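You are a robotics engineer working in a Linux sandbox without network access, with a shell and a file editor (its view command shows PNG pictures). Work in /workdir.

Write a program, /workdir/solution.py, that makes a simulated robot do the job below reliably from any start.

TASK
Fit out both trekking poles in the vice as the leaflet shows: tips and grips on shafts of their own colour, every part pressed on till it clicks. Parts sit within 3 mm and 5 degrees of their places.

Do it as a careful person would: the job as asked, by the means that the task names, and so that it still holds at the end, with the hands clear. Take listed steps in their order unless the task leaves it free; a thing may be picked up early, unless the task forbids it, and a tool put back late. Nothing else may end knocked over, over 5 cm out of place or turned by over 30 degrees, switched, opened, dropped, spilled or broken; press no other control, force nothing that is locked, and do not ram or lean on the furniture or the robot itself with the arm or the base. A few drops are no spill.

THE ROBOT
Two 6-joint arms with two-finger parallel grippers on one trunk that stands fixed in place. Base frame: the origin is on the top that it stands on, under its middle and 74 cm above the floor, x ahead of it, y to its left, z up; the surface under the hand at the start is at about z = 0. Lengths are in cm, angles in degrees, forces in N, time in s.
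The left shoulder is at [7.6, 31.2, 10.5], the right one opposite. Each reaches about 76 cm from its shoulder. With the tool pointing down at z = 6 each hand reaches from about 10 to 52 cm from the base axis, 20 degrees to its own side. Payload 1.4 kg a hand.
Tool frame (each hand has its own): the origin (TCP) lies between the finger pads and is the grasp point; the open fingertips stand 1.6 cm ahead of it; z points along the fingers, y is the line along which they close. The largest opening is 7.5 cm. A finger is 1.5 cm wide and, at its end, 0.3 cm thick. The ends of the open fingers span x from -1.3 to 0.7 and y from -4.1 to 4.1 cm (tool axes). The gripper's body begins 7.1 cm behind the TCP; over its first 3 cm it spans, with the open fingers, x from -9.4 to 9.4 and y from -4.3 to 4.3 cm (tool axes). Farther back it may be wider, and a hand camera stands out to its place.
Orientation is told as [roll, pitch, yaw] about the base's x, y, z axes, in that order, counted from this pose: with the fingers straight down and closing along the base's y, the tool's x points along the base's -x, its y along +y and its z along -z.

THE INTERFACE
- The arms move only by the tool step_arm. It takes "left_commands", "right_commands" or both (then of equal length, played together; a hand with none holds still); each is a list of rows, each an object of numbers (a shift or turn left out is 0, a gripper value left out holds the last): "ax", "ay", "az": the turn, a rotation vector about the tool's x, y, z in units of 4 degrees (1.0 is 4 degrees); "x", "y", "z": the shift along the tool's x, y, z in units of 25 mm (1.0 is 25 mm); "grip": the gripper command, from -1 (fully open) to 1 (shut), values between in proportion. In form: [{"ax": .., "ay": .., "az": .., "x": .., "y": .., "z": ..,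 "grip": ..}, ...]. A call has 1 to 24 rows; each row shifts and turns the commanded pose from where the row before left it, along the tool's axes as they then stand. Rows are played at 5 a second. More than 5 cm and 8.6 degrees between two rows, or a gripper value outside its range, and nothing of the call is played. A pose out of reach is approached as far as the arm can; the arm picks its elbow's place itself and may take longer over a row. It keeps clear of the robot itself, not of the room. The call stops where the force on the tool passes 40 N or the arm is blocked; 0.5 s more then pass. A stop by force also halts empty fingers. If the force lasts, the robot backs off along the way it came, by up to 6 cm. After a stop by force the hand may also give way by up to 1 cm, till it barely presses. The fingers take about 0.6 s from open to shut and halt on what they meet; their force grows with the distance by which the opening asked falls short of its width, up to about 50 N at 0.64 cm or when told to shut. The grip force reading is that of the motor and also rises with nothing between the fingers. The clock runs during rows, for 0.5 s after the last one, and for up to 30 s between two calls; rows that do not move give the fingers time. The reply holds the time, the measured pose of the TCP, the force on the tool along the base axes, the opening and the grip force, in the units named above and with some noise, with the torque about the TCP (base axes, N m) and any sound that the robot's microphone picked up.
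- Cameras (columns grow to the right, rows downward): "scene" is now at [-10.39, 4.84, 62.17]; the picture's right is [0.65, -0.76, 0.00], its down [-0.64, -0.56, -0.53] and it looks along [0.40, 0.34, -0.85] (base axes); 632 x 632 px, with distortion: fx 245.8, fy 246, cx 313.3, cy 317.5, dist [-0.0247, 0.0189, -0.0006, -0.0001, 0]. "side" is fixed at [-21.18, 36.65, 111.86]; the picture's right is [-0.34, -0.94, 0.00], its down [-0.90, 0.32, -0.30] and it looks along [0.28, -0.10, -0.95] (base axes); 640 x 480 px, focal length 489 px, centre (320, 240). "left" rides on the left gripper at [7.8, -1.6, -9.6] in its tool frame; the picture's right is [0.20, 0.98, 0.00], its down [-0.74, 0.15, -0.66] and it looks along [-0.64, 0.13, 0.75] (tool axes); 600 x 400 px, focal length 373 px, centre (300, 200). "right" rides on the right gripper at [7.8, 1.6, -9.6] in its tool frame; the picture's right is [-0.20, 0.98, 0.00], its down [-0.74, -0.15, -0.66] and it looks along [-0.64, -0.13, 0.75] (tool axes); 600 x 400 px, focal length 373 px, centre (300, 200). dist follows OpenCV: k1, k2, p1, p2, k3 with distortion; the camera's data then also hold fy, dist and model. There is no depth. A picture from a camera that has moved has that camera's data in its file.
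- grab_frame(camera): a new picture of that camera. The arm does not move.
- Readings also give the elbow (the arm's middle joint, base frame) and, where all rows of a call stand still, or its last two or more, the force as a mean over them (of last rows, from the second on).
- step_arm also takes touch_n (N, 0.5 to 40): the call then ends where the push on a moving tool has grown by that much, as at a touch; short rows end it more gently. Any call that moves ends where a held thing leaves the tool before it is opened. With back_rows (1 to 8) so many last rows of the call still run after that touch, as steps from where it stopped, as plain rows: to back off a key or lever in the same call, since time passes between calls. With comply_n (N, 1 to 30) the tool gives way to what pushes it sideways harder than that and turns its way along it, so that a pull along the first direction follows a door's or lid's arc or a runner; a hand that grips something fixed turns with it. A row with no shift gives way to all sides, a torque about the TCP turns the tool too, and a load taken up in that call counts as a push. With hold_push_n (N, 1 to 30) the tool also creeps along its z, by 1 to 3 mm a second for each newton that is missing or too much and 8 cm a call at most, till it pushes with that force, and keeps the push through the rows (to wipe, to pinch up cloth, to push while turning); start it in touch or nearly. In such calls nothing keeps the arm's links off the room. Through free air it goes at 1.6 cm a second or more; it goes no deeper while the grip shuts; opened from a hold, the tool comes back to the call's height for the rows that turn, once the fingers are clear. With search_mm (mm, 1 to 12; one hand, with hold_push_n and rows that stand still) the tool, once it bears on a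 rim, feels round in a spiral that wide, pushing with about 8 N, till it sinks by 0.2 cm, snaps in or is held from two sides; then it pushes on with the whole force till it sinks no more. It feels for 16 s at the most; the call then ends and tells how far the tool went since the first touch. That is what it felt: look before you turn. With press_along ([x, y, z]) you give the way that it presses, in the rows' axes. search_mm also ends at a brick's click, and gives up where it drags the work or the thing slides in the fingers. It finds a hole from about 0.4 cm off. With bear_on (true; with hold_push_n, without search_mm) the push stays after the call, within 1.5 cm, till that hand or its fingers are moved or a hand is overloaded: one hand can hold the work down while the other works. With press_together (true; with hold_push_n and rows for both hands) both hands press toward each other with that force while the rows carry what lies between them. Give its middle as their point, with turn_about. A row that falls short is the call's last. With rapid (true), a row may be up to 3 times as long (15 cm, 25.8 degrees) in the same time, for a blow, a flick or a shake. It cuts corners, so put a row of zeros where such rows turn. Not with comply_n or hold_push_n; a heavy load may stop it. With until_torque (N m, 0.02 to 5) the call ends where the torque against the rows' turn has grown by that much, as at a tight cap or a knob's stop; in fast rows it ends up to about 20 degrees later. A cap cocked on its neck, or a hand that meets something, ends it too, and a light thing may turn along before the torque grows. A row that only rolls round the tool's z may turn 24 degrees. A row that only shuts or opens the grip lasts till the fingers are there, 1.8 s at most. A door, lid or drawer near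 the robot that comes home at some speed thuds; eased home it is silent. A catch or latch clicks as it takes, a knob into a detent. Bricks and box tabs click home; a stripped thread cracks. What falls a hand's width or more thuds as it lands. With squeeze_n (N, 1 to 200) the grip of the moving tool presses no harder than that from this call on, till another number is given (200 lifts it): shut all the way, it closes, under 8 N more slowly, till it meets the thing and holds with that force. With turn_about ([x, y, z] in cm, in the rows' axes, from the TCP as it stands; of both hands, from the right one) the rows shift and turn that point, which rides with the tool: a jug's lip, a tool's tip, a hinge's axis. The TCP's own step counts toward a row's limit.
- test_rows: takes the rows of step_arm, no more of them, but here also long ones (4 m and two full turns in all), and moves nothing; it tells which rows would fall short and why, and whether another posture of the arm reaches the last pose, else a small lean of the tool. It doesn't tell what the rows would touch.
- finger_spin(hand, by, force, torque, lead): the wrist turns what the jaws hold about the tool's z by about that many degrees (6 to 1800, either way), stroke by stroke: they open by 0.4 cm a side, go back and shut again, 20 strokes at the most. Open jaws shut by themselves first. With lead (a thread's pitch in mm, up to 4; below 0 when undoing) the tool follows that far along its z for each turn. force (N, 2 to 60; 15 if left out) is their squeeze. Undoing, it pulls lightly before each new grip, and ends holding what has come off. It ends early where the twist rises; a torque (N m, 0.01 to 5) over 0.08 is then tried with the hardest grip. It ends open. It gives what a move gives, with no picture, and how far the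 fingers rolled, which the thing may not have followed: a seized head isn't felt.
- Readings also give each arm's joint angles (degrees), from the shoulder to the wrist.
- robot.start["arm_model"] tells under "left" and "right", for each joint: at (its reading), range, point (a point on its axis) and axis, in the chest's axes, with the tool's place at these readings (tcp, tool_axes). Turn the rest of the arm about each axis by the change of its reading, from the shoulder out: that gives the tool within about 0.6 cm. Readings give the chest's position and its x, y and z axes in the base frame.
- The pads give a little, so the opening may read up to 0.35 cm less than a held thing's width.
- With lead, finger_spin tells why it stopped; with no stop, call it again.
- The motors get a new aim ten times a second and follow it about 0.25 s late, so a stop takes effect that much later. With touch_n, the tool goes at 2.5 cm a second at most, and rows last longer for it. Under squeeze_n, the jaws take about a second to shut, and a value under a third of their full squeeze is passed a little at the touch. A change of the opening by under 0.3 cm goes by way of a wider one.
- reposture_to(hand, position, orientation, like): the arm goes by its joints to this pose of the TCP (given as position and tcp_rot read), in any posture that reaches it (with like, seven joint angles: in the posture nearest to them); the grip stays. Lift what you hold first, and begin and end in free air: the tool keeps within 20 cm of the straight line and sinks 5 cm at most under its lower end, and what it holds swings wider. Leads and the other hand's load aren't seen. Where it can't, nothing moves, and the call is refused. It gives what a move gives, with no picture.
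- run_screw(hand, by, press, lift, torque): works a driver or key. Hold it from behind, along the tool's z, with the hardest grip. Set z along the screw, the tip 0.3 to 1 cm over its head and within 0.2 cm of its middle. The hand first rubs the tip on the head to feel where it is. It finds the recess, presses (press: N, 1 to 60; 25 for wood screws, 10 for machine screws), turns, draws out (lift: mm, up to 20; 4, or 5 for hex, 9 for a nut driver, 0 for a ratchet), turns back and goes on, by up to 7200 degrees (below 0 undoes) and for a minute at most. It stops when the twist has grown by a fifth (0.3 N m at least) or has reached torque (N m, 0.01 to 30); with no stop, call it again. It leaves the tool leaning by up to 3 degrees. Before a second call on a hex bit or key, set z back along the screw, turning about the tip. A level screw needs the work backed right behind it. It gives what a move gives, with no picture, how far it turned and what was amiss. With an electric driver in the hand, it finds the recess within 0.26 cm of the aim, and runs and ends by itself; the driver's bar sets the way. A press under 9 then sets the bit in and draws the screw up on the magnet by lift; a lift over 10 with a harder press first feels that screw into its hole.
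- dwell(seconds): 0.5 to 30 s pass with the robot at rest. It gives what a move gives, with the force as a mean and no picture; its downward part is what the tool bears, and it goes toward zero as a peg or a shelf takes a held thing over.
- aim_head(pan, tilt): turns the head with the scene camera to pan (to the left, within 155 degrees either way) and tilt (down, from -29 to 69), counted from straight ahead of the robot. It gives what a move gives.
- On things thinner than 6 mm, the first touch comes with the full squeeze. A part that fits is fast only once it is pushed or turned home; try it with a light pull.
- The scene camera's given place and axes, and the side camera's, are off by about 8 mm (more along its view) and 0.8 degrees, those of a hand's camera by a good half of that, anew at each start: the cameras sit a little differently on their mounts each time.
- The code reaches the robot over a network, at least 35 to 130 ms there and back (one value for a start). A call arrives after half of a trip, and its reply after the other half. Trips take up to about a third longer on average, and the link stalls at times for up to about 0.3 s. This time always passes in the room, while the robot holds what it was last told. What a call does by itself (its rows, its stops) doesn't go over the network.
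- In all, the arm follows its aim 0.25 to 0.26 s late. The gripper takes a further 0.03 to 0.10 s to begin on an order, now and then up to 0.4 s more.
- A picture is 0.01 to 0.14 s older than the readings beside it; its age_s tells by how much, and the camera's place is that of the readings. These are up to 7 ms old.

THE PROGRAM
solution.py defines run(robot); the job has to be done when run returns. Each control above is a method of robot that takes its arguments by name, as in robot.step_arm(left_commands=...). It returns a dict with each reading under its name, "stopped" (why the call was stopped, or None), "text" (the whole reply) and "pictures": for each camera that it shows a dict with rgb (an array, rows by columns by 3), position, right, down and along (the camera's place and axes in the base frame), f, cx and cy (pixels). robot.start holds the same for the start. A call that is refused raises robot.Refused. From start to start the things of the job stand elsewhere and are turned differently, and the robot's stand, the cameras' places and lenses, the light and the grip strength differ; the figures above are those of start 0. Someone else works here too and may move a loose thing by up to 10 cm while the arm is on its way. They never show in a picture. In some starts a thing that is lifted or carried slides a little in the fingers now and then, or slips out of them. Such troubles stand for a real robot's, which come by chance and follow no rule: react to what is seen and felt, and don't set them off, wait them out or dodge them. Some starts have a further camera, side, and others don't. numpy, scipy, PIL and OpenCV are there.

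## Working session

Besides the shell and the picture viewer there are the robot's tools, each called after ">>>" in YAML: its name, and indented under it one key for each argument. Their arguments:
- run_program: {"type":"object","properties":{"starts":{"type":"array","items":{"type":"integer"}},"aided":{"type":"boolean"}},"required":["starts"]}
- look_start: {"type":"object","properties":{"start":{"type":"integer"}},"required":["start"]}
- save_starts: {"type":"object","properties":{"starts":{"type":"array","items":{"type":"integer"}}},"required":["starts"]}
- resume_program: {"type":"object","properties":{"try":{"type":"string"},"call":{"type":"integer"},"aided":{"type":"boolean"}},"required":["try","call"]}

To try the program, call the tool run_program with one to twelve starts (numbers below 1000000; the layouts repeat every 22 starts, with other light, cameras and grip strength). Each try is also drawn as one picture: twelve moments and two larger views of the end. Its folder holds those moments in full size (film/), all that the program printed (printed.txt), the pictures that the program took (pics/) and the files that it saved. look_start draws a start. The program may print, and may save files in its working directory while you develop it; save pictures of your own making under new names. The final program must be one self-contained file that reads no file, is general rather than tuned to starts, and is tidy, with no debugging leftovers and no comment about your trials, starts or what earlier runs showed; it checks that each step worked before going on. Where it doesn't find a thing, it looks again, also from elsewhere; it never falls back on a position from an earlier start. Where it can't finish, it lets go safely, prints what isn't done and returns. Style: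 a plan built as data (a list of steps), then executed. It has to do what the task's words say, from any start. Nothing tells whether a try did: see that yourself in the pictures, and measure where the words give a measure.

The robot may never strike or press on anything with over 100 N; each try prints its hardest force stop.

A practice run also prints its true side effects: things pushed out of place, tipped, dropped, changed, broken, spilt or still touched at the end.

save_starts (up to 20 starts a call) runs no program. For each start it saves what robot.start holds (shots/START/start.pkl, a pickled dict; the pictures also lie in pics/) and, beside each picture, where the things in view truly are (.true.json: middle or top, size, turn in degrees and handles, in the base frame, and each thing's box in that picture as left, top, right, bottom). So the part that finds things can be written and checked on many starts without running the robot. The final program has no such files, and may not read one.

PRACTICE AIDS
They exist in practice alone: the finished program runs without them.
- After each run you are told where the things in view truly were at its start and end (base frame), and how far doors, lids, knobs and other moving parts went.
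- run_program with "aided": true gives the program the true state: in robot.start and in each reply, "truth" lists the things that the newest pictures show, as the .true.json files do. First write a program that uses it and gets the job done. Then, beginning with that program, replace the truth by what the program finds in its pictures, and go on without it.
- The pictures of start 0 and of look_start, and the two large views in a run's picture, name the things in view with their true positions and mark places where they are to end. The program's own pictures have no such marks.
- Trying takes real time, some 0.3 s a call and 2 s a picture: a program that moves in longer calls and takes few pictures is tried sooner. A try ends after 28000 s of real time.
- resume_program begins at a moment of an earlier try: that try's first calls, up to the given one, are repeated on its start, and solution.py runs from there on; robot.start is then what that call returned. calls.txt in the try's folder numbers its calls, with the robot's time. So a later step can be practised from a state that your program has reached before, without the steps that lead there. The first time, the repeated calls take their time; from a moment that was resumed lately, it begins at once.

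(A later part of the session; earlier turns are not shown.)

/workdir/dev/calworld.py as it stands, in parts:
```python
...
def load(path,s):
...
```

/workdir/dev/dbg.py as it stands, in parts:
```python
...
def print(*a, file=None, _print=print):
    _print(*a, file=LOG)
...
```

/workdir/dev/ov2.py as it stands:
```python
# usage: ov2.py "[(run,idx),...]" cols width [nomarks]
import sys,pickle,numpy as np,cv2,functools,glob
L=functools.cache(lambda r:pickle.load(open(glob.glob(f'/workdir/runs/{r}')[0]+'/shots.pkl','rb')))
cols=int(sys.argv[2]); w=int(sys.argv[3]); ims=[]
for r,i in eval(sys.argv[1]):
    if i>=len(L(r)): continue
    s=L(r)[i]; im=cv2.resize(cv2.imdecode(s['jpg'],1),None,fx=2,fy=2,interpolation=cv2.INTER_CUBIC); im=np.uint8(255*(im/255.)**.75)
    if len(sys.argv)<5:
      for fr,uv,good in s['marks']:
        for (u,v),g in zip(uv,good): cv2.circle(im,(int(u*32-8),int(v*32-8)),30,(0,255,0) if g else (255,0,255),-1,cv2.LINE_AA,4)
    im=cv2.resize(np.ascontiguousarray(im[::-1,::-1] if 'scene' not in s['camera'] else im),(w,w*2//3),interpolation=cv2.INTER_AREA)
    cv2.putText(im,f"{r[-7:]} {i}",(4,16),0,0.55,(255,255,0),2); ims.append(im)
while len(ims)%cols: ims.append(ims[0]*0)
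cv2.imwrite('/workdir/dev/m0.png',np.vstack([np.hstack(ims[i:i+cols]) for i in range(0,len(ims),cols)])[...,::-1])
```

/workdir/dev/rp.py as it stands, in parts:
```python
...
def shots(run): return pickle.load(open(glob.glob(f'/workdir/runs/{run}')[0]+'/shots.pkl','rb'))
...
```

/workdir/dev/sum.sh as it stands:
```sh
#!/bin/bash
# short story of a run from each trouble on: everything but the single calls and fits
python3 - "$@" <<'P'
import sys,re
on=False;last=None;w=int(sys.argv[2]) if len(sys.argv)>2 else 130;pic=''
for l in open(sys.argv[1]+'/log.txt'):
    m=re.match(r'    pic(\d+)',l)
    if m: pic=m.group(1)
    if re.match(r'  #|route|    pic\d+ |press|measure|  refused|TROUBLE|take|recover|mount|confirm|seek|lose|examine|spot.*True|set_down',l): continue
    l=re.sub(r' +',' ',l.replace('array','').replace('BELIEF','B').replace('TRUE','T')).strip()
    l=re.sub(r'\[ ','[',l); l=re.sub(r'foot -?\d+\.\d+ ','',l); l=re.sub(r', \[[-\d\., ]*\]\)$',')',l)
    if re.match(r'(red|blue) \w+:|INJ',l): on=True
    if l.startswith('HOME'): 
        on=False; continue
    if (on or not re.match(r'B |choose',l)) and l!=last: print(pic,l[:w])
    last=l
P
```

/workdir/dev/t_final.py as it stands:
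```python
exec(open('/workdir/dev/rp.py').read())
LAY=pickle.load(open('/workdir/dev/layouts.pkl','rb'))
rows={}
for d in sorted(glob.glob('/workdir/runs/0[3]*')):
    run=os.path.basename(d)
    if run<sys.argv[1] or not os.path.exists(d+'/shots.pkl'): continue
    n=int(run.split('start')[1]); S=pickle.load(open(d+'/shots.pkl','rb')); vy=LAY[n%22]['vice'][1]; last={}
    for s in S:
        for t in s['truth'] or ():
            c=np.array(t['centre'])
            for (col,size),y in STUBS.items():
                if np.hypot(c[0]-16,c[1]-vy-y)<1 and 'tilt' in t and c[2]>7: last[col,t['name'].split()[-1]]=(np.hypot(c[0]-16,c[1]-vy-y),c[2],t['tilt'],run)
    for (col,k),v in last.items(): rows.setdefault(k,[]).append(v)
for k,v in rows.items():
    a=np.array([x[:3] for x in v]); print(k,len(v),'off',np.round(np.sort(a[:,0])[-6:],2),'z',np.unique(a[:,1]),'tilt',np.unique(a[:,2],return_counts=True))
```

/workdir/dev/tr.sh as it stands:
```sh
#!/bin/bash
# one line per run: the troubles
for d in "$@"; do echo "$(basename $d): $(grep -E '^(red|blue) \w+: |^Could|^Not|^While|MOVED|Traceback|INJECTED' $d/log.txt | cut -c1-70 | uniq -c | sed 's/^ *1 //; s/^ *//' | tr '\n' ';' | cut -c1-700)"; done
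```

>>> run_program:
  starts: [111,114,115,84,85,86,87,88,89,90]
  aided: true

```text
start 111: the program ran to its end; ended at 467 s after 401 calls; force stops 0; side effects: none; picture: runs/032_start111/film.png
truly, at the start (base frame, cm): red pole tip middle [17.3, 8.9, 4.6], turned -86.0 degrees; mud basket middle [22.4, 15.3, 1.8], turned -86.0 degrees; rubber foot middle [16.0, 14.8, 2.8], turned -86.0 degrees; red pole grip middle [23.8, 9.3, 7.0], turned -86.0 degrees; grip cap middle [11.4, 11.0, 2.0], turned -86.0 degrees; blue pole tip middle [23.5, -44.0, 4.6], turned -90.0 degrees; mud basket middle [29.0, -50.0, 1.8], turned -90.0 degrees; rubber foot middle [22.5, -50.0, 2.8], turned -90.0 degrees; blue pole grip middle [30.0, -44.0, 7.0], turned -90.0 degrees; grip cap middle [17.7, -46.5, 2.0], turned -90.0 degrees; right peg board middle [24.5, -47.0, 1.3], turned -90.0 degrees; left peg board middle [18.1, 12.0, 1.3], turned -86.0 degrees; leaflet middle [43.9, -7.2, 13.3], turned -83.0 degrees
truly, at the end (base frame, cm): red pole tip middle [16.0, -3.5, 9.5], turned -21.0 degrees; mud basket middle [16.0, -3.5, 7.9], turned -100.0 degrees; rubber foot middle [16.0, -3.4, 12.5], turned -95.0 degrees; red pole grip middle [16.0, -12.5, 10.5], turned -91.0 degrees; grip cap middle [16.0, -12.5, 16.5], turned -108.0 degrees; blue pole tip middle [16.0, -21.5, 9.4], turned 81.0 degrees; mud basket middle [16.0, -21.5, 7.8], turned 6.0 degrees; rubber foot middle [16.0, -21.5, 12.4], turned 2.0 degrees; blue pole grip middle [16.0, -30.5, 10.5], turned -90.0 degrees; grip cap middle [16.0, -30.5, 16.5], turned -80.0 degrees; right peg board middle [24.5, -47.0, 1.3], turned -90.0 degrees; leaflet middle [43.9, -7.2, 13.3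], turned -83.0 degrees; left peg board middle [18.2, 12.0, 1.3], turned -86.0 degrees

start 114: the program ran to its end; ended at 527 s after 414 calls; force stops 0; side effects: none; picture: runs/032_start114/film.png
truly, at the start (base frame, cm): red pole tip middle [7.5, 47.5, 4.6], turned -94.0 degrees; mud basket middle [13.4, 53.1, 1.8], turned -94.0 degrees; rubber foot middle [6.9, 53.5, 2.8], turned -94.0 degrees; red pole grip middle [14.0, 47.1, 7.0], turned -94.0 degrees; grip cap middle [1.9, 50.3, 2.0], turned -94.0 degrees; blue pole tip middle [22.2, -8.1, 4.6], turned -84.0 degrees; mud basket middle [28.3, -13.5, 1.8], turned -84.0 degrees; rubber foot middle [21.9, -14.2, 2.8], turned -84.0 degrees; blue pole grip middle [28.7, -7.4, 7.0], turned -84.0 degrees; grip cap middle [16.7, -11.3, 2.0], turned -84.0 degrees; leaflet middle [39.8, 23.0, 13.3], turned -91.0 degrees; right peg board middle [23.5, -11.0, 1.3], turned -84.0 degrees; left peg board middle [8.7, 50.4, 1.3], turned -94.0 degrees
truly, at the end (base frame, cm): red pole tip middle [16.0, 36.5, 9.4], turned 177.0 degrees; mud basket middle [16.0, 36.5, 7.8], turned -105.0 degrees; rubber foot middle [16.0, 36.6, 12.4], turned -135.0 degrees; red pole grip middle [16.0, 27.5, 10.5], turned -141.0 degrees; grip cap middle [16.0, 27.5, 16.5], turned 126.0 degrees; blue pole tip middle [16.0, 18.5, 9.4], turned 3.0 degrees; mud basket middle [16.0, 18.5, 7.8], turned -36.0 degrees; rubber foot middle [16.0, 18.5, 12.4], turned -63.0 degrees; blue pole grip middle [16.0, 9.5, 10.5], turned 16.0 degrees; grip cap middle [16.0, 9.5, 16.5], turned -74.0 degrees; left peg board middle [8.8, 50.4, 1.3], turned -94.0 degrees; leaflet middle [39.8, 23.0, 13.3], turned -91.0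 degrees; right peg board middle [23.5, -11.0, 1.3], turned -84.0 degrees

start 115: the program ran to its end; ended at 445 s after 400 calls; force stops 0; side effects: none; picture: runs/032_start115/film.png
truly, at the start (base frame, cm): red pole tip middle [21.0, 5.8, 4.6], turned -123.0 degrees; mud basket middle [28.9, 7.9, 1.8], turned -123.0 degrees; rubber foot middle [23.4, 11.4, 2.8], turned -123.0 degrees; red pole grip middle [26.5, 2.3, 7.0], turned -123.0 degrees; grip cap middle [17.4, 11.0, 2.0], turned -123.0 degrees; blue pole tip middle [12.4, -48.9, 4.6], turned -84.0 degrees; mud basket middle [18.5, -54.3, 1.8], turned -84.0 degrees; rubber foot middle [12.1, -55.0, 2.8], turned -84.0 degrees; blue pole grip middle [18.8, -48.2, 7.0], turned -84.0 degrees; grip cap middle [6.9, -52.1, 2.0], turned -84.0 degrees; leaflet middle [41.6, -29.6, 13.3], turned -74.0 degrees; left peg board middle [23.4, 7.8, 1.3], turned -123.0 degrees; right peg board middle [13.7, -51.8, 1.3], turned -84.0 degrees
truly, at the end (base frame, cm): red pole tip middle [16.0, -3.5, 9.5], turned -162.0 degrees; mud basket middle [16.0, -3.5, 7.9], turned -69.0 degrees; rubber foot middle [16.0, -3.4, 12.5], turned -142.0 degrees; red pole grip middle [16.0, -12.5, 10.5], turned -119.0 degrees; grip cap middle [16.0, -12.5, 16.5], turned -129.0 degrees; blue pole tip middle [16.0, -21.5, 9.4], turned 80.0 degrees; mud basket middle [16.0, -21.5, 7.8], turned 7.0 degrees; rubber foot middle [16.1, -21.5, 12.4], turned 29.0 degrees; blue pole grip middle [16.0, -30.5, 10.5], turned -39.0 degrees; grip cap middle [16.0, -30.5, 16.5], turned 22.0 degrees; leaflet middle [41.6, -29.6, 13.3], turned -74.0 degrees; right peg board middle [13.7, -51.8, 1.3], turned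 -83.0 degrees; left peg board middle [23.4, 7.8, 1.3], turned -123.0 degrees

start 84: the program ran to its end; ended at 501 s after 423 calls; force stops 0; side effects: none; picture: runs/032_start84/film.png
truly, at the start (base frame, cm): red pole tip middle [11.6, 10.5, 4.6], turned -100.0 degrees; mud basket middle [18.0, 15.5, 1.8], turned -100.0 degrees; rubber foot middle [11.6, 16.6, 2.8], turned -100.0 degrees; red pole grip middle [18.0, 9.4, 7.0], turned -100.0 degrees; grip cap middle [6.3, 14.0, 2.0], turned -100.0 degrees; blue pole tip middle [10.3, -47.1, 4.6], turned -80.0 degrees; mud basket middle [16.7, -52.1, 1.8], turned -80.0 degrees; rubber foot middle [10.3, -53.2, 2.8], turned -80.0 degrees; blue pole grip middle [16.7, -46.0, 7.0], turned -80.0 degrees; grip cap middle [5.0, -50.5, 2.0], turned -80.0 degrees; right peg board middle [11.8, -49.9, 1.3], turned -80.0 degrees; leaflet middle [41.8, -7.6, 13.3], turned -99.0 degrees; left peg board middle [13.1, 13.3, 1.3], turned -100.0 degrees
truly, at the end (base frame, cm): red pole tip middle [16.0, -3.4, 9.4], turned -22.0 degrees; mud basket middle [16.0, -3.5, 7.8], turned -83.0 degrees; rubber foot middle [16.0, -3.4, 12.4], turned -141.0 degrees; red pole grip middle [16.0, -12.5, 10.5], turned -104.0 degrees; grip cap middle [16.0, -12.5, 16.5], turned -162.0 degrees; blue pole tip middle [16.0, -21.5, 9.4], turned 82.0 degrees; mud basket middle [16.0, -21.5, 7.8], turned 7.0 degrees; rubber foot middle [15.9, -21.5, 12.4], turned 30.0 degrees; blue pole grip middle [16.0, -30.5, 10.5], turned -38.0 degrees; grip cap middle [16.0, -30.5, 16.5], turned 42.0 degrees; right peg board middle [11.8, -49.9, 1.3], turned -80.0 degrees; left peg board middle [13.1, 13.3, 1.3],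 turned -100.0 degrees

start 85: the program ran to its end; ended at 517 s after 430 calls; force stops 0; side effects: none; picture: runs/032_start85/film.png
truly, at the start (base frame, cm): red pole tip middle [4.8, 48.6, 4.6], turned -76.0 degrees; mud basket middle [8.7, 55.7, 1.8], turned -76.0 degrees; rubber foot middle [2.4, 54.1, 2.8], turned -76.0 degrees; red pole grip middle [11.1, 50.1, 7.0], turned -76.0 degrees; grip cap middle [-1.4, 49.6, 2.0], turned -76.0 degrees; blue pole tip middle [21.6, -5.5, 4.6], turned -93.0 degrees; mud basket middle [26.8, -11.7, 1.8], turned -93.0 degrees; rubber foot middle [20.3, -11.4, 2.8], turned -93.0 degrees; blue pole grip middle [28.1, -5.7, 7.0], turned -93.0 degrees; grip cap middle [15.7, -7.7, 2.0], turned -93.0 degrees; leaflet middle [44.5, 31.9, 13.3], turned -107.0 degrees; right peg board middle [22.5, -8.5, 1.3], turned -93.0 degrees; left peg board middle [5.1, 51.7, 1.3], turned -76.0 degrees
truly, at the end (base frame, cm): red pole tip middle [16.0, 36.5, 9.4], turned -179.0 degrees; mud basket middle [16.0, 36.5, 7.8], turned -96.0 degrees; rubber foot middle [16.0, 36.5, 12.4], turned -133.0 degrees; red pole grip middle [16.0, 27.5, 10.5], turned -142.0 degrees; grip cap middle [16.0, 27.5, 16.5], turned 142.0 degrees; blue pole tip middle [16.1, 18.4, 9.4], turned -4.0 degrees; mud basket middle [16.0, 18.5, 7.8], turned -77.0 degrees; rubber foot middle [16.1, 18.4, 12.4], turned -69.0 degrees; blue pole grip middle [16.0, 9.5, 10.5], turned -97.0 degrees; grip cap middle [16.0, 9.5, 16.5], turned -80.0 degrees; left peg board middle [5.1, 51.7, 1.3], turned -76.0 degrees; leaflet middle [44.5, 31.9, 13.3], turned -107.0 degrees; right peg board middle [22.5, -8.5, 1.3], turned -93.0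 degrees

start 86: the program ran to its end; ended at 472 s after 391 calls; force stops 0; side effects: none; picture: runs/032_start86/film.png
truly, at the start (base frame, cm): red pole tip middle [21.9, 3.3, 4.6], turned -105.0 degrees; mud basket middle [28.7, 7.7, 1.8], turned -105.0 degrees; rubber foot middle [22.5, 9.3, 2.8], turned -105.0 degrees; red pole grip middle [28.2, 1.6, 7.0], turned -105.0 degrees; grip cap middle [16.9, 7.2, 2.0], turned -105.0 degrees; blue pole tip middle [2.4, -53.8, 4.6], turned -87.0 degrees; mud basket middle [8.2, -59.5, 1.8], turned -87.0 degrees; rubber foot middle [1.7, -59.8, 2.8], turned -87.0 degrees; blue pole grip middle [8.9, -53.4, 7.0], turned -87.0 degrees; grip cap middle [-3.3, -56.5, 2.0], turned -87.0 degrees; leaflet middle [39.9, -33.2, 13.3], turned -82.0 degrees; left peg board middle [23.6, 5.9, 1.3], turned -105.0 degrees; right peg board middle [3.6, -56.7, 1.3], turned -87.0 degrees
truly, at the end (base frame, cm): red pole tip middle [16.0, -13.5, 9.5], turned -174.0 degrees; mud basket middle [16.0, -13.5, 7.9], turned -83.0 degrees; rubber foot middle [16.1, -13.4, 12.5], turned -105.0 degrees; red pole grip middle [16.0, -22.5, 10.5], turned -107.0 degrees; grip cap middle [16.0, -22.5, 16.5], turned -146.0 degrees; blue pole tip middle [16.0, -31.5, 9.4], turned 84.0 degrees; mud basket middle [16.0, -31.5, 7.8], turned -14.0 degrees; rubber foot middle [16.0, -31.5, 12.4], turned -41.0 degrees; blue pole grip middle [16.0, -40.5, 10.5], turned -29.0 degrees; grip cap middle [16.0, -40.5, 16.5], turned -10.0 degrees; leaflet middle [39.9, -33.2, 13.3], turned -82.0 degrees; left peg board middle [23.6, 5.9, 1.3], turned -105.0 degrees; right peg board middle [3.6, -56.7, 1.3], turned -87.0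 degrees

start 87: the program ran to its end; ended at 503 s after 407 calls; force stops 0; side effects: none; picture: runs/032_start87/film.png
truly, at the start (base frame, cm): red pole tip middle [26.3, 8.4, 4.6], turned -76.0 degrees; mud basket middle [30.3, 15.5, 1.8], turned -76.0 degrees; rubber foot middle [23.9, 14.0, 2.8], turned -76.0 degrees; red pole grip middle [32.6, 9.9, 7.0], turned -76.0 degrees; grip cap middle [20.1, 9.4, 2.0], turned -76.0 degrees; blue pole tip middle [5.6, -45.0, 4.6], turned -84.0 degrees; mud basket middle [11.7, -50.4, 1.8], turned -84.0 degrees; rubber foot middle [5.2, -51.0, 2.8], turned -84.0 degrees; blue pole grip middle [12.1, -44.3, 7.0], turned -84.0 degrees; grip cap middle [0.1, -48.0, 2.0], turned -84.0 degrees; leaflet middle [38.7, -24.4, 13.3], turned -81.0 degrees; left peg board middle [26.6, 11.5, 1.3], turned -76.0 degrees; right peg board middle [6.9, -47.9, 1.3], turned -84.0 degrees
truly, at the end (base frame, cm): red pole tip middle [16.0, -3.5, 9.4], turned -27.0 degrees; mud basket middle [16.0, -3.5, 7.8], turned 142.0 degrees; rubber foot middle [16.0, -3.5, 12.4], turned -74.0 degrees; red pole grip middle [16.0, -12.5, 10.5], turned -72.0 degrees; grip cap middle [16.0, -12.5, 16.5], turned -65.0 degrees; blue pole tip middle [16.0, -21.5, 9.4], turned 84.0 degrees; mud basket middle [16.0, -21.5, 7.8], turned 5.0 degrees; rubber foot middle [16.0, -21.5, 12.4], turned 31.0 degrees; blue pole grip middle [16.0, -30.5, 10.5], turned -17.0 degrees; grip cap middle [16.0, -30.5, 16.5], turned 51.0 degrees; right peg board middle [6.9, -47.9, 1.3], turned -84.0 degrees; left peg board middle [26.6, 11.5, 1.3], turned -76.0 degrees; leaflet middle [38.7, -24.4, 13.3], turned -81.0 degrees

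start 88: the program ran to its end; ended at 732 s after 605 calls; force stops 0; side effects: none; picture: runs/032_start88/film.png
truly, at the start (base frame, cm): red pole tip middle [8.2, 52.4, 4.6], turned -105.0 degrees; mud basket middle [15.0, 56.8, 1.8], turned -105.0 degrees; rubber foot middle [8.8, 58.4, 2.8], turned -105.0 degrees; red pole grip middle [14.4, 50.7, 7.0], turned -105.0 degrees; grip cap middle [3.2, 56.3, 2.0], turned -105.0 degrees; blue pole tip middle [17.2, -1.8, 4.6], turned -70.0 degrees; mud basket middle [24.4, -5.6, 1.8], turned -70.0 degrees; rubber foot middle [18.3, -7.8, 2.8], turned -70.0 degrees; blue pole grip middle [23.3, 0.4, 7.0], turned -70.0 degrees; grip cap middle [12.6, -6.1, 2.0], turned -70.0 degrees; leaflet middle [37.2, 34.2, 13.3], turned -86.0 degrees; left peg board middle [9.9, 55.0, 1.3], turned -105.0 degrees; right peg board middle [19.2, -4.3, 1.3], turned -70.0 degrees
truly, at the end (base frame, cm): red pole tip middle [15.9, 36.5, 9.4], turned 99.0 degrees; mud basket middle [16.0, 36.5, 7.8], turned -101.0 degrees; rubber foot middle [15.9, 36.4, 12.4], turned -129.0 degrees; red pole grip middle [16.0, 27.5, 10.5], turned -160.0 degrees; grip cap middle [16.0, 27.5, 16.5], turned 145.0 degrees; blue pole tip middle [16.0, 18.5, 9.4], turned -6.0 degrees; mud basket middle [16.0, 18.5, 7.8], turned 112.0 degrees; rubber foot middle [16.0, 18.4, 12.4], turned 29.0 degrees; blue pole grip middle [16.0, 9.5, 10.5], turned -75.0 degrees; grip cap middle [16.0, 9.5, 16.5], turned -55.0 degrees; left peg board middle [9.9, 55.0, 1.3], turned -105.0 degrees; leaflet middle [37.2, 34.2, 13.3], turned -86.0 degrees

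start 89: the program ran to its end; ended at 521 s after 440 calls; force stops 0; side effects: none; picture: runs/032_start89/film.png
truly, at the start (base frame, cm): red pole tip middle [17.3, 8.9, 4.6], turned -86.0 degrees; mud basket middle [22.4, 15.3, 1.8], turned -86.0 degrees; rubber foot middle [16.0, 14.8, 2.8], turned -86.0 degrees; red pole grip middle [23.8, 9.3, 7.0], turned -86.0 degrees; grip cap middle [11.4, 11.0, 2.0], turned -86.0 degrees; blue pole tip middle [23.5, -44.0, 4.6], turned -90.0 degrees; mud basket middle [29.0, -50.0, 1.8], turned -90.0 degrees; rubber foot middle [22.5, -50.0, 2.8], turned -90.0 degrees; blue pole grip middle [30.0, -44.0, 7.0], turned -90.0 degrees; grip cap middle [17.7, -46.5, 2.0], turned -90.0 degrees; right peg board middle [24.5, -47.0, 1.3], turned -90.0 degrees; left peg board middle [18.1, 12.0, 1.3], turned -86.0 degrees; leaflet middle [43.9, -7.2, 13.3], turned -83.0 degrees
truly, at the end (base frame, cm): red pole tip middle [16.0, -3.5, 9.4], turned -22.0 degrees; mud basket middle [16.0, -3.5, 7.8], turned -101.0 degrees; rubber foot middle [16.0, -3.6, 12.4], turned -78.0 degrees; red pole grip middle [16.0, -12.5, 10.5], turned -91.0 degrees; grip cap middle [16.0, -12.5, 16.5], turned -108.0 degrees; blue pole tip middle [16.0, -21.5, 9.4], turned 80.0 degrees; mud basket middle [16.0, -21.5, 7.8], turned 6.0 degrees; rubber foot middle [16.1, -21.5, 12.4], turned 1.0 degrees; blue pole grip middle [16.0, -30.5, 10.5], turned -89.0 degrees; grip cap middle [16.0, -30.5, 16.5], turned -80.0 degrees; right peg board middle [24.5, -47.0, 1.3], turned -90.0 degrees; leaflet middle [43.9, -7.2, 13.3], turned -83.0 degrees; left peg board middle [18.1, 12.0, 1.3], turned -86.0 degrees

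start 90: the program ran to its end; ended at 494 s after 424 calls; force stops 0; side effects: none; picture: runs/032_start90/film.png
truly, at the start (base frame, cm): red pole tip middle [8.0, 48.5, 4.6], turned -67.0 degrees; mud basket middle [10.7, 56.1, 1.8], turned -67.0 degrees; rubber foot middle [4.7, 53.6, 2.8], turned -67.0 degrees; red pole grip middle [13.9, 51.0, 7.0], turned -67.0 degrees; grip cap middle [1.6, 48.5, 2.0], turned -67.0 degrees; blue pole tip middle [20.3, -4.5, 4.6], turned -91.0 degrees; mud basket middle [25.8, -10.6, 1.8], turned -91.0 degrees; rubber foot middle [19.3, -10.5, 2.8], turned -91.0 degrees; blue pole grip middle [26.8, -4.6, 7.0], turned -91.0 degrees; grip cap middle [14.5, -6.9, 2.0], turned -91.0 degrees; leaflet middle [42.8, 31.8, 13.3], turned -97.0 degrees; right peg board middle [21.3, -7.5, 1.3], turned -91.0 degrees; left peg board middle [7.7, 51.6, 1.3], turned -67.0 degrees
truly, at the end (base frame, cm): red pole tip middle [16.0, 36.5, 9.4], turned 171.0 degrees; mud basket middle [16.0, 36.5, 7.8], turned -86.0 degrees; rubber foot middle [15.9, 36.5, 12.4], turned -128.0 degrees; red pole grip middle [16.0, 27.5, 10.5], turned -135.0 degrees; grip cap middle [16.0, 27.5, 16.5], turned -148.0 degrees; blue pole tip middle [16.0, 18.5, 9.4], turned 5.0 degrees; mud basket middle [16.0, 18.5, 7.8], turned -75.0 degrees; rubber foot middle [16.1, 18.4, 12.4], turned -67.0 degrees; blue pole grip middle [16.0, 9.5, 10.5], turned -97.0 degrees; grip cap middle [16.0, 9.5, 16.5], turned -78.0 degrees; left peg board middle [7.7, 51.6, 1.3], turned -67.0 degrees; leaflet middle [42.8, 31.8, 13.3], turned -97.0 degrees; right peg board middle [21.3, -7.5, 1.3], turned -91.0 degrees
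```

```bash
cd /workdir && export OMP_NUM_THREADS=1; dev/tr.sh runs/032*; python3 dev/t_final.py 032; for s in 111 114 115 88; do echo == $s; dev/sum.sh runs/032_start$s 120 | head -70; done
```

```text
032_start111: 
032_start114: blue cap: it is not where it should be;
032_start115: 
032_start84: 
032_start85: 
032_start86: 
032_start87: 
032_start88: blue basket: it has slipped out of the fingers;2 blue basket: there is nowhere to put it;blue foot: the blue foot has been moved;
032_start89: red basket: the red foot has been moved;red foot: it is not where it should be;
032_start90: 
tip 20 off [0.   0.   0.   0.1  0.1  0.14] z [9.4 9.5] tilt (array([0., 1., 2.]), array([ 4, 15,  1]))
basket 20 off [0. 0. 0. 0. 0. 0.] z [7.8 7.9] tilt (array([0., 1., 2.]), array([ 4, 15,  1]))
foot 20 off [0.1  0.1  0.14 0.14 0.14 0.14] z [12.4 12.5] tilt (array([0., 1., 2.]), array([ 4, 15,  1]))
grip 20 off [0. 0. 0. 0. 0. 0.] z [10.5] tilt (array([0.]), array([20]))
cap 20 off [0. 0. 0. 0. 0. 0.] z [16.5] tilt (array([0.]), array([20]))
== 111
 DROPS {}
61 straighten red foot
70 straighten blue foot
110 Both poles are fitted out.
110 real time 785.0094749927521
== 114
 DROPS {}
55 straighten red foot
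68 straighten blue foot
98 blue cap: it is not where it should be
99 next [16.94 -11.38 0. ] 0
101 patches [([17.08, -11.28, 1. ])]
102 B blue cap [16.61 -11.49 2.01] tilt 0.3 T ([16.7, -11.3, 2.0], 0)
102 choose blue cap left lean 10 hold 2.0 twist 0 roll 0
107 B blue cap [16.61 -11.57 4.74] tilt 0.1 T ([16.8, -11.3, 4.7], 0)
111 B blue cap [15.62 9.3 16.45] tilt 1.1 T ([16.0, 9.5, 16.5], 0)
112 Both poles are fitted out.
112 real time 844.4673879146576
== 115
 DROPS {}
62 straighten red foot
72 straighten blue foot
109 Both poles are fitted out.
109 real time 801.7362277507782
== 88
 DROPS {}
40 blue basket: it has slipped out of the fingers
41 next [24.59 -6.35 0. ] 0
43 patches [([19.55, 1.02, 1. ])]
43 next [19.55 1.02 1. ] 1
45 patches [([19.62, 1.14, 1. ])]
46 B blue basket [19.21 0.85 1.87] tilt 1.3 T ([19.3, 1.0, 1.8], 0)
46 choose blue basket left lean 0 hold 2.1 twist -84 roll 0
50 B blue basket [19.31 0.7 4.6 ] tilt 1.9 T ([19.4, 0.9, 4.6], 1)
50 blue basket: there is nowhere to put it
54 B blue basket [16.01 18.3 7.84] tilt 0.4 T ([16.0, 18.5, 7.8], 1)
55 choose red foot left lean 20 hold 3.1 twist -28 roll 0
60 B red foot [9.13 58.51 5.64] tilt 0.2 T ([8.8, 58.5, 5.7], 0)
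63 straighten red foot
67 B red foot [16.06 36.33 12.26] tilt 0.9 T ([15.9, 36.4, 12.4], 1)
68 choose blue foot left lean 10 hold 3.1 twist 14 roll 0
70 blue foot: the blue foot has been moved
71 next [18.15 -7.9 0. ] 0
73 patches [([24.77, -5.18, 1. ])]
73 next [24.77 -5.18 1. ] 1
75 patches [([25.25, -4.52, 1. ])]
76 B blue foot [24.72 -4.98 2.07] tilt 83.3 T ([24.8, -4.7, 2.2], 82)
76 choose blue foot left lean -105 hold 1.1 twist -87 roll 0
80 B blue foot [24.74 -4.97 5.05] tilt 82.3 T ([24.8, -4.8, 5.0], 82)
82 B blue foot [38.76 -4.28 1.18] tilt 81.8 T ([38.9, -4.0, 1.2], 82)
83 B blue foot [38.68 -4.31 1.2 ] tilt 81.7 T ([38.9, -4.0, 1.2], 82)
83 choose blue foot left lean -55 hold 1.8 twist -87 roll 0
89 B blue foot [38.63 -4.41 3.93] tilt 82.5 T ([38.9, -4.0, 4.0], 82)
91 B blue foot [41.82 -1.33 1.14] tilt 82.0 T ([42.0, -1.0, 1.2], 82)
93 B blue foot [41.88 -1.23 1.14] tilt 81.4 T ([42.0, -1.0, 1.2], 82)
93 choose blue foot left lean -40 hold 3.8 twist -1 roll 0
98 B blue foot [41.99 -1.43 3.86] tilt 82.3 T ([42.1, -1.0, 3.9], 82)
100 B blue foot [35.81 1.72 1.81] tilt 0.1 T ([35.8, 2.0, 1.8], 0)
101 B blue foot [35.71 1.74 1.78] tilt 0.8 T ([35.8, 2.0, 1.8], 0)
101 choose blue foot left lean 15 hold 3.1 twist -0 roll 0
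106 B blue foot [35.78 1.71 4.65] tilt 0.4 T ([35.9, 2.1, 4.7], 0)
109 straighten blue foot
111 B blue foot [15.95 18.25 12.35] tilt 0.2 T ([16.0, 18.4, 12.4], 1)
112 choose red grip left lean 15 hold 6.6 twist -0 roll 0
113 choose red grip left lean 10 hold 6.6 twist -0 roll 0
117 B red grip [14.62 50.56 9.85] tilt 0.5 T ([14.4, 50.8, 9.8], 0)
120 B red grip [15.92 27.23 10.39] tilt 0.5 T ([16.0, 27.5, 10.5], 0)
121 choose blue grip left lean 0 hold 6.7 twist 0 roll 0
122 choose blue grip left lean -0 hold 6.7 twist 0 roll 0
126 B blue grip [23.22 0.25 9.87] tilt 0.3 T ([23.4, 0.4, 9.9], 0)
129 B blue grip [15.92 9.33 10.43] tilt 0.0 T ([16.0, 9.5, 10.5], 0)
130 choose red cap left lean 30 hold 1.9 twist -0 roll 0
135 B red cap [3.34 56.25 4.86] tilt 0.4 T ([3.2, 56.3, 4.8], 1)
138 B red cap [16.01 27.29 16.4 ] tilt 0.6 T ([16.0, 27.5, 16.5], 0)
139 choose blue cap left lean 10 hold 2.0 twist 0 roll 0
144 B blue cap [12.3 -6.34 4.84] tilt 0.2 T ([12.5, -6.2, 4.8], 0)
146 B blue cap [15.81 9.3 16.5 ] tilt 0.2 T ([16.0, 9.5, 16.5], 0)
147 Both poles are fitted out.
147 real time 1175.9194400310516
```

```bash
cd /workdir && export OMP_NUM_THREADS=1; grep -n -B12 -A6 "not where it should" runs/032_start114/log.txt | cut -c1-190 | head -40; echo; grep -n -B14 -A40 "blue basket: there is nowhere" runs/032_start88/log.txt | cut -c1-200 | head -90; python3 dev/ov2.py "[('032_start114',97),('032_start114',98),('032_start88',39),('032_start88',40),('032_start88',41),('032_start88',50)]" 3 530
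```

```text
582-  #359 t=462 L 18 rows   [15.98  0.56 22.14] F [-0.7  2.8 -2.2] w 5.26 0.1 
583-  #360 t=464 L 5 rows   [15.77  0.71 17.16] F [-0.3 -1.1  1.2] w 5.26 0.0 
584-    pic97 blue  [ 0.24  0.12  0.    0.12 -0.29  0.03] ok 0.97 n=119 
585-    pic97 leaflet [-0.22 -0.1  -0.   -0.    0.01 -0.24] ok 0.63 n=27 
586-route [17.14  5.73]
587-route [17.14 22.   22.   20.02]
588-choose blue cap left lean 10 hold 2.0 twist 0 roll 0
589-  #364 t=466 L 1 rows  grip -0.41 [15.78  0.72 17.16] F [ 0.8 -0.4  0.7] w 5.26 0.1 
590-route [17.16  5.73]
591-  #365 t=469 L 10 rows   [ 16.38 -11.49   5.85] F [-0.8  3.1 -0.7] w 5.26 0.1 
592-    pic98 blue  [ 0.  0.  0. -0. -0. -0.] FAILED 0.32 n=167 
593-lose blue cap
594:TROUBLE in take it is not where it should be
595:TROUBLE in take it is not where it should be
596:blue cap: it is not where it should be
597-recover blue cap
598-  #367 t=471 L 7 rows   [ 16.15 -11.58   8.34] F [ 0.1 -0.2 -0.1] w 5.26 0.0 
599-route [ 8.34 15.34 22.   22.  ]
600-take blue cap
601-measure blue 17
602-route [ 8.34 15.34 22.   22.  ]

336-route []
337-route []
338-route []
339-route []
340-route []
341-route []
342-route []
343-route []
344-route []
345-route []
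346-route []
347-route []
348-route []
349-route []
350:blue basket: there is nowhere to put it
351-recover blue basket
352-  #202 t=238 L 7 rows   [19.4   0.63  9.12] F [-1.1  1.5 -0.5] w 4.99 50.2 
353-route []
354-route []
355-route []
356-route []
357-route []
358-route []
359-route []
360-route []
361-route []
362-route []
363-route []
364-route []
365-route []
366-route []
367-route []
368-route []
369:blue basket: there is nowhere to put it
370-recover blue basket
371-  #219 t=243 L 7 rows   [19.42  0.56 11.7 ] F [ 0.4 -0.4 -0.6] w 4.99 49.6 
372-route [11.7  16.   16.63]
373-mount blue basket
374-route [11.7  16.   16.63]
375-  #221 t=245 L 4 rows   [19.42  0.54 15.97] F [-1.1  2.8 -1.6] w 4.99 50.0 
376-  #222 t=250 L 23 rows   [15.75 18.66 16.71] F [-0.5 -0.5  0.2] w 4.99 50.4 
377-    pic51 part  [ 0.02  0.01 -0.01  0.18  0.3   0.  ] ok 0.81 n=103 
378-    pic51 shading 0.35
379-    pic51 vice  [-0.02 -0.    0.01 -0.01 -0.01 -0.33] ok 0.95 n=221 
380-  #224 t=251 L 2 rows {'touch_n': 15}  [15.81 18.59 15.49] F [ 0.5 -0.1  0.8] w 4.99 50.1 
381-    pic52 part  [ 0.01 -0.   -0.01  0.06  0.12 -0.  ] ok 0.79 n=102 
382-    pic52 shading 0.36
383-    pic52 vice  [ 0.04  0.03  0.01  0.02 -0.02  0.17] ok 0.93 n=227 
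384-  #226 t=254 L 6 rows {'touch_n': 15}  [15.79 18.55 12.08] F [-1.6 -0.1  1.5] w 4.99 50.1 
385-    pic53 part  [ 0.01  0.   -0.02  0.12  0.21 -0.  ] ok 0.76 n=102 
386-    pic53 shading 0.34
387-    pic53 vice  [-0.02  0.    0.    0.01  0.1  -0.11] ok 0.90 n=200 
388-  #228 t=255 L 1 rows {'touch_n': 15}  [15.86 18.39 11.95] F [-0.2  1.  -0.3] w 4.99 50.1 
389-    pic54 part  [ 0.02 -0.01 -0.02 -0.06  0.11  0.  ] ok 0.79 n=101 
390-    pic54 shading 0.34
391-    pic54 vice  [0.03 0.02 0.   0.01 0.01 0.13] ok 0.88 n=199 
392-press blue basket
393-  #230 t=258 L 14 rows {'touch_n': 12}  [15.83 18.28  9.37] F [ 0.  -0.4  0.8] w 4.99 50.3 
394-  #231 t=259 L 2 rows   [15.81 18.3   9.21] F [-0.6  1.2  2.5] w 4.99 49.4 
395-  #232 t=260 L 2 rows   [15.86 18.32  9.09] F [ 0.6 -0.6  9.3] w 4.99 50.0 {'heard': 'snap'}
396-  #233 t=262 L 1 rows  grip -0.71 [15.86 18.34  9.12] F [0.4 1.4 0.5] w 6.38 0.0 
397-  #234 t=263 L 2 rows   [15.99 18.16 10.35] F [-1.4  0.9 -2.8] w 6.38 0.1 
398-    BELIEF blue basket [16.01 18.3   7.84] foot 7.04 tilt 0.4 TRUE ([16.0, 18.5, 7.8], 1, [7.0, 8.7])
399-    pic55 vice  [ 0.02  0.   -0.09 -0.07 -0.08  0.01] ok 0.90 n=335 
400-take red foot
401-route [10.38 17.38 19.    7.43]
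402-route [10.38 19.   17.7 ]
403-choose red foot left lean 20 hold 3.1 twist -28 roll 0
404-measure red 17
405-route [10.38 17.38 22.  ]
406-route [10.38 17.38 17.27]
407-route [10.38 17.38 17.27]
408-  #239 t=266 L 5 rows   [15.95 18.18 17.28] F [ 0.5 -0.1 -0.6] w 6.38 0.1 
409-  #240 t=270 L 16 rows   [20.25 34.5  17.26] F [ 0.  -0.4  0.7] w 6.38 0.2 
```

View /workdir/dev/m0.png

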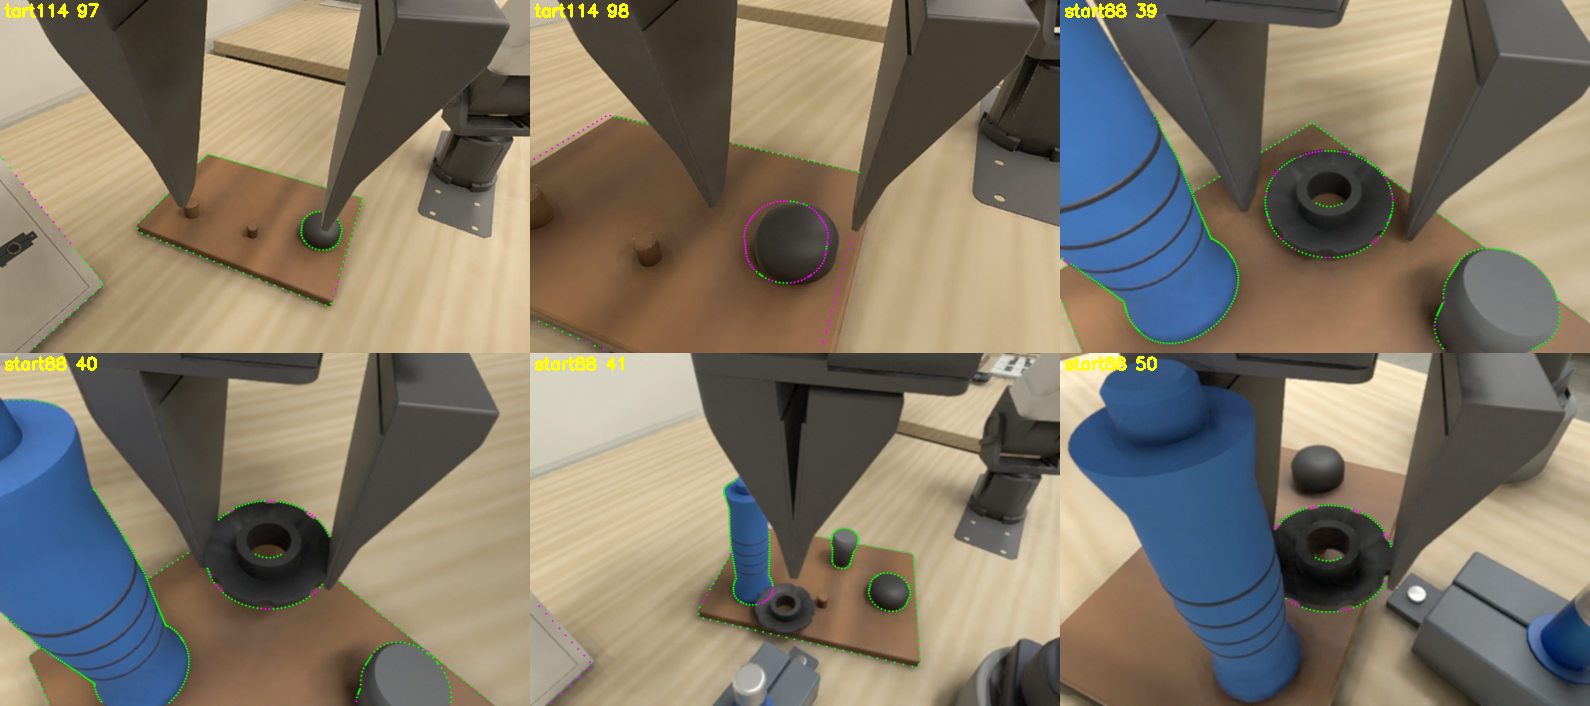

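```bash
cd /workdir && export OMP_NUM_THREADS=1; grep -n -B16 "blue foot: the blue foot has been moved" runs/032_start88/log.txt | cut -c1-170; python3 - <<'E'
import pickle
S=pickle.load(open('runs/032_start88/shots.pkl','rb'))
for i in (41,45,49,50,66,67,68,69,70,71,72):
    print(i,[(t['centre'],t['tilt']) for t in S[i]['truth'] or () if 'foot' in t['name'] and t['centre'][1]<10])
E
python3 dev/ov2.py "[('032_start88',68),('032_start88',69),('032_start88',70),('032_start88',71)]" 4 400
```

```text
481-  #282 t=310 L 4 rows   [14.97 36.33 19.03] F [ 0.5 -1.5 -0.4] w 4.31 0.1 
482-  #283 t=314 L 13 rows   [22.95 24.41 20.14] F [ 1.4 -0.3  2.6] w 4.31 0.1 
483-  #284 t=317 L 13 rows   [14.25  5.97 17.38] F [ 0.1  2.  -1.3] w 4.31 0.0 
484-    pic69 blue  [ 0.09  0.02  0.    0.   -0.04  0.03] ok 0.99 n=195 
485-    pic69 leaflet [ 0.  0.  0. -0.  0. -0.] FAILED 1.00 n=14 
486-route [17.34 10.    7.51]
487-route [17.34 17.7 ]
488-choose blue foot left lean 10 hold 3.1 twist 14 roll 0
489-  #288 t=319 L 1 rows  grip -0.15 [14.25  5.98 17.38] F [-0.1  0.7 -0.2] w 4.31 0.1 
490-route [17.38 10.    7.51]
491-  #289 t=321 L 9 rows   [17.56 -8.23 10.1 ] F [ 0.6 -1.7  1.8] w 4.31 0.0 
492-  #290 t=322 L 4 rows   [17.61 -8.11  7.5 ] F [-1.  -0.1  2. ] w 4.31 0.1 
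493-    pic70 blue  [-0.15 -0.1   0.01 -0.01 -0.1  -0.3 ] ok 0.65 n=254 {'blue foot': 0.0}
494-lose blue foot
495-TROUBLE in take the blue foot has been moved
496-TROUBLE in take the blue foot has been moved
497:blue foot: the blue foot has been moved
41 [([18.3, -7.8, 2.8], 0)]
45 [([18.3, -7.8, 2.8], 0)]
49 [([18.3, -7.8, 2.8], 0)]
50 [([18.3, -7.8, 2.8], 0)]
66 [([18.3, -7.8, 2.8], 0)]
67 [([18.3, -7.8, 2.8], 0)]
68 [([18.3, -7.8, 2.8], 0)]
69 [([18.3, -7.8, 2.8], 0)]
70 [([24.8, -4.7, 2.2], 82)]
71 [([24.8, -4.7, 2.2], 82)]
72 [([24.8, -4.7, 2.2], 82)]
```

View /workdir/dev/m0.png

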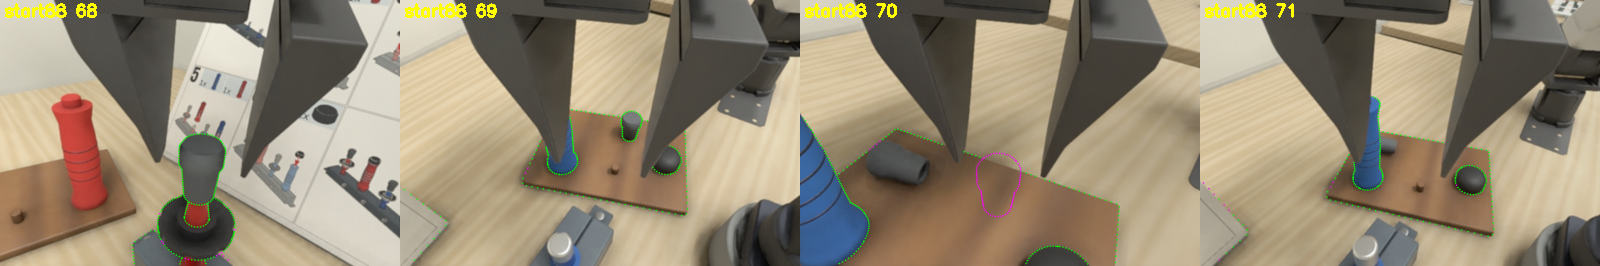

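```bash
cd /workdir && export OMP_NUM_THREADS=1; dev/sum.sh runs/032_start89 120 | head -30;  grep -n -B16 -A50 "red foot: it is not where" runs/032_start89/log.txt | grep -v route | cut -c1-150
```

```text
 DROPS {}
29 red basket: the red foot has been moved
29 next [15.91 14.99 0. ] 0
31 patches [([20.42, 10.77, 1. ])]
31 next [20.42 10.77 1. ] 1
33 patches [([20.36, 10.91, 1. ])]
34 B red foot [19.78 9.74 2.83] tilt 0.7 T ([19.7, 9.5, 2.8], 0)
34 choose red basket right lean 10 hold 2.0 twist 14 roll 0
40 B red basket [22.5 15.71 4.93] tilt 0.9 T ([22.5, 15.5, 4.9], 0)
44 B red basket [15.99 -3.27 7.87] tilt 0.3 T ([16.0, -3.5, 7.8], 0)
45 choose blue basket right lean 0 hold 2.1 twist -14 roll 0
46 choose blue basket right lean -0 hold 2.1 twist -14 roll 0
51 B blue basket [29.18 -49.55 4.81] tilt 1.4 T ([29.0, -50.0, 4.8], 1)
57 B blue basket [16.06 -21.11 7.76] tilt 0.3 T ([16.0, -21.5, 7.8], 1)
59 B red foot [19.8 9.73 2.84] tilt 1.0 T ([19.7, 9.5, 2.8], 0)
59 choose red foot right lean -10 hold 3.2 twist 98 roll 0
60 red foot: it is not where it should be
61 next [19.79 9.76 0. ] 0
63 patches [([20.6 , 11.02, 1. ])]
64 B red foot [19.83 9.71 2.83] tilt 0.7 T ([19.7, 9.5, 2.8], 0)
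64 choose red foot right lean -10 hold 3.2 twist 98 roll 0
68 B red foot [19.92 9.83 5.48] tilt 1.1 T ([19.8, 9.5, 5.6], 0)
70 straighten red foot
71 B red foot [16.13 -3.22 12.39] tilt 0.2 T ([16.0, -3.6, 12.4], 1)
72 choose blue foot right lean 15 hold 3.1 twist 0 roll 0
78 B blue foot [22.72 -49.71 5.76] tilt 0.7 T ([22.5, -50.0, 5.8], 0)
80 straighten blue foot
84 B blue foot [16.2 -21.17 12.37] tilt 0.8 T ([16.1, -21.5, 12.4], 1)
85 choose red grip right lean 10 hold 6.6 twist -0 roll 0
90 B red grip [23.96 9.62 9.91] tilt 0.1 T ([23.8, 9.4, 9.9], 0)
389-choose red foot right lean -10 hold 3.2 twist 98 roll 0
390-  #210 t=258 R 1 rows  grip -0.15 [16.72  1.22 14.07] F [0.8 0.6 0.3] w 4.26 0.1 
392-  #211 t=260 R 3 rows   [16.84  1.25 15.93] F [-1.3 -0.5 -1.6] w 4.26 0.1 
393-  #212 t=263 R 9 rows   [ 11.69 -12.95  16.01] F [1.  0.5 0.5] w 4.26 0.0 
394-  #213 t=266 R 15 rows   [19.66  9.82 14.57] F [ 0.7 -3.  -0.8] w 4.26 0.1 
395-  #214 t=268 R 7 rows   [19.62  9.93  7.52] F [-0.5  2.1  0.4] w 4.26 0.1 
396-    pic60 vice  [0. 0. 0. 0. 0. 0.] FAILED 0.20 n=40 
397-    pic60 red   [ 0. -0.  0. -0. -0.  0.] FAILED 0.34 n=250 
398-    pic60 blue  [0. 0. 0. 0. 0. 0.] FAILED 0.00 n=0 
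399-lose red foot
400-TROUBLE in take it is not where it should be
401-TROUBLE in take it is not where it should be
402:red foot: it is not where it should be
403-recover red foot
404-  #216 t=270 R 7 rows   [19.6   9.95 10.  ] F [-0.1  3.4  0.8] w 4.26 0.0 
406-take red foot
407-measure red 17
411-  #218 t=273 R 4 rows   [19.53  9.84 13.09] F [-0.6 -2.8 -1.5] w 4.26 0.1 
412-  #219 t=276 R 13 rows   [ 11.72 -12.83  13.09] F [-0.6  1.9  0.4] w 4.26 0.0 
413-  #220 t=282 R 23 rows   [15.79  3.41 17.45] F [-1.  -3.6 -2.8] w 4.26 0.0 
414-    pic61 red   [-0.04  0.01  0.02  0.05 -0.08 -0.04] ok 1.00 n=204 
415-    pic61 leaflet [-0.1  -0.21  0.   -0.02 -0.02  0.57] ok 1.00 n=52 
416-seek red foot 50
417-next [19.79  9.76  0.  ] 0
418-  #222 t=283 R 1 rows  grip -1.00 [15.82  3.4  17.46] F [ 0.7  0.7 -0.3] w 7.44 0.0 
422-  #224 t=285 R 4 rows   [16.87  1.04 17.29] F [0.3 2.3 1.2] w 7.44 0.1 
423-    pic62 vice  [-0.13 -0.01 -0.   -0.02  0.03  0.13] ok 0.95 n=56 
424-    pic62 red   [-0.06  0.01 -0.   -0.02 -0.06  0.11] ok 1.00 n=231 
425-    pic62 blue  [-0.  0.  0.  0.  0.  0.] FAILED 0.00 n=0 
426-    pic62 leaflet [-0.01  0.04 -0.    0.    0.   -0.29] ok 1.00 n=29 
427-    pic63 evidence
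428-patches [array([20.6 , 11.02,  1.  ])]
429-patches [array([20.6 , 11.02,  1.  ])]
430-    pic63 part  [-0.02  0.08  0.07 -0.49  0.15  0.  ] ok 1.00 n=44 
431-    pic63 shading 0.79
432-    pic63 part  [-0.48 -0.26 -0.17  1.02 -0.29 -1.89] ok 0.57 n=61 
433-    pic63 shading 0.58
434-    pic63 part  [ 0. -0.  0. -0. -0. -0.] FAILED 0.62 n=45 
435-    pic63 part  [0. 0. 0. 0. 0. 0.] FAILED 0.35 n=62 
436-confirm red foot
440-  #227 t=289 R 10 rows   [16.91  1.27 14.03] F [-0.3 -1.9 -1.5] w 7.44 0.0 
441-    pic64 part  [ 0.07  0.03  0.01 -0.22 -0.34 -0.01] ok 0.98 n=46 
442-    pic64 shading 0.75
443-    pic64 part  [-0.  0.  0.  0.  0.  0.] FAILED 0.35 n=66 
444-    pic64 vice  [ 0.09  0.02 -0.03 -0.05 -0.01 -0.07] ok 0.84 n=146 
445-    pic64 red   [ 0.02 -0.02  0.03  0.02 -0.01 -0.15] ok 0.96 n=194 
446-    pic64 blue  [0. 0. 0. 0. 0. 0.] FAILED 0.00 n=0 
447-    BELIEF red foot [19.83  9.71  2.83] foot 1.02 tilt 0.7 TRUE ([19.7, 9.5, 2.8], 0, [1.0, 4.6])
452-choose red foot right lean -10 hold 3.2 twist 98 roll 0
```

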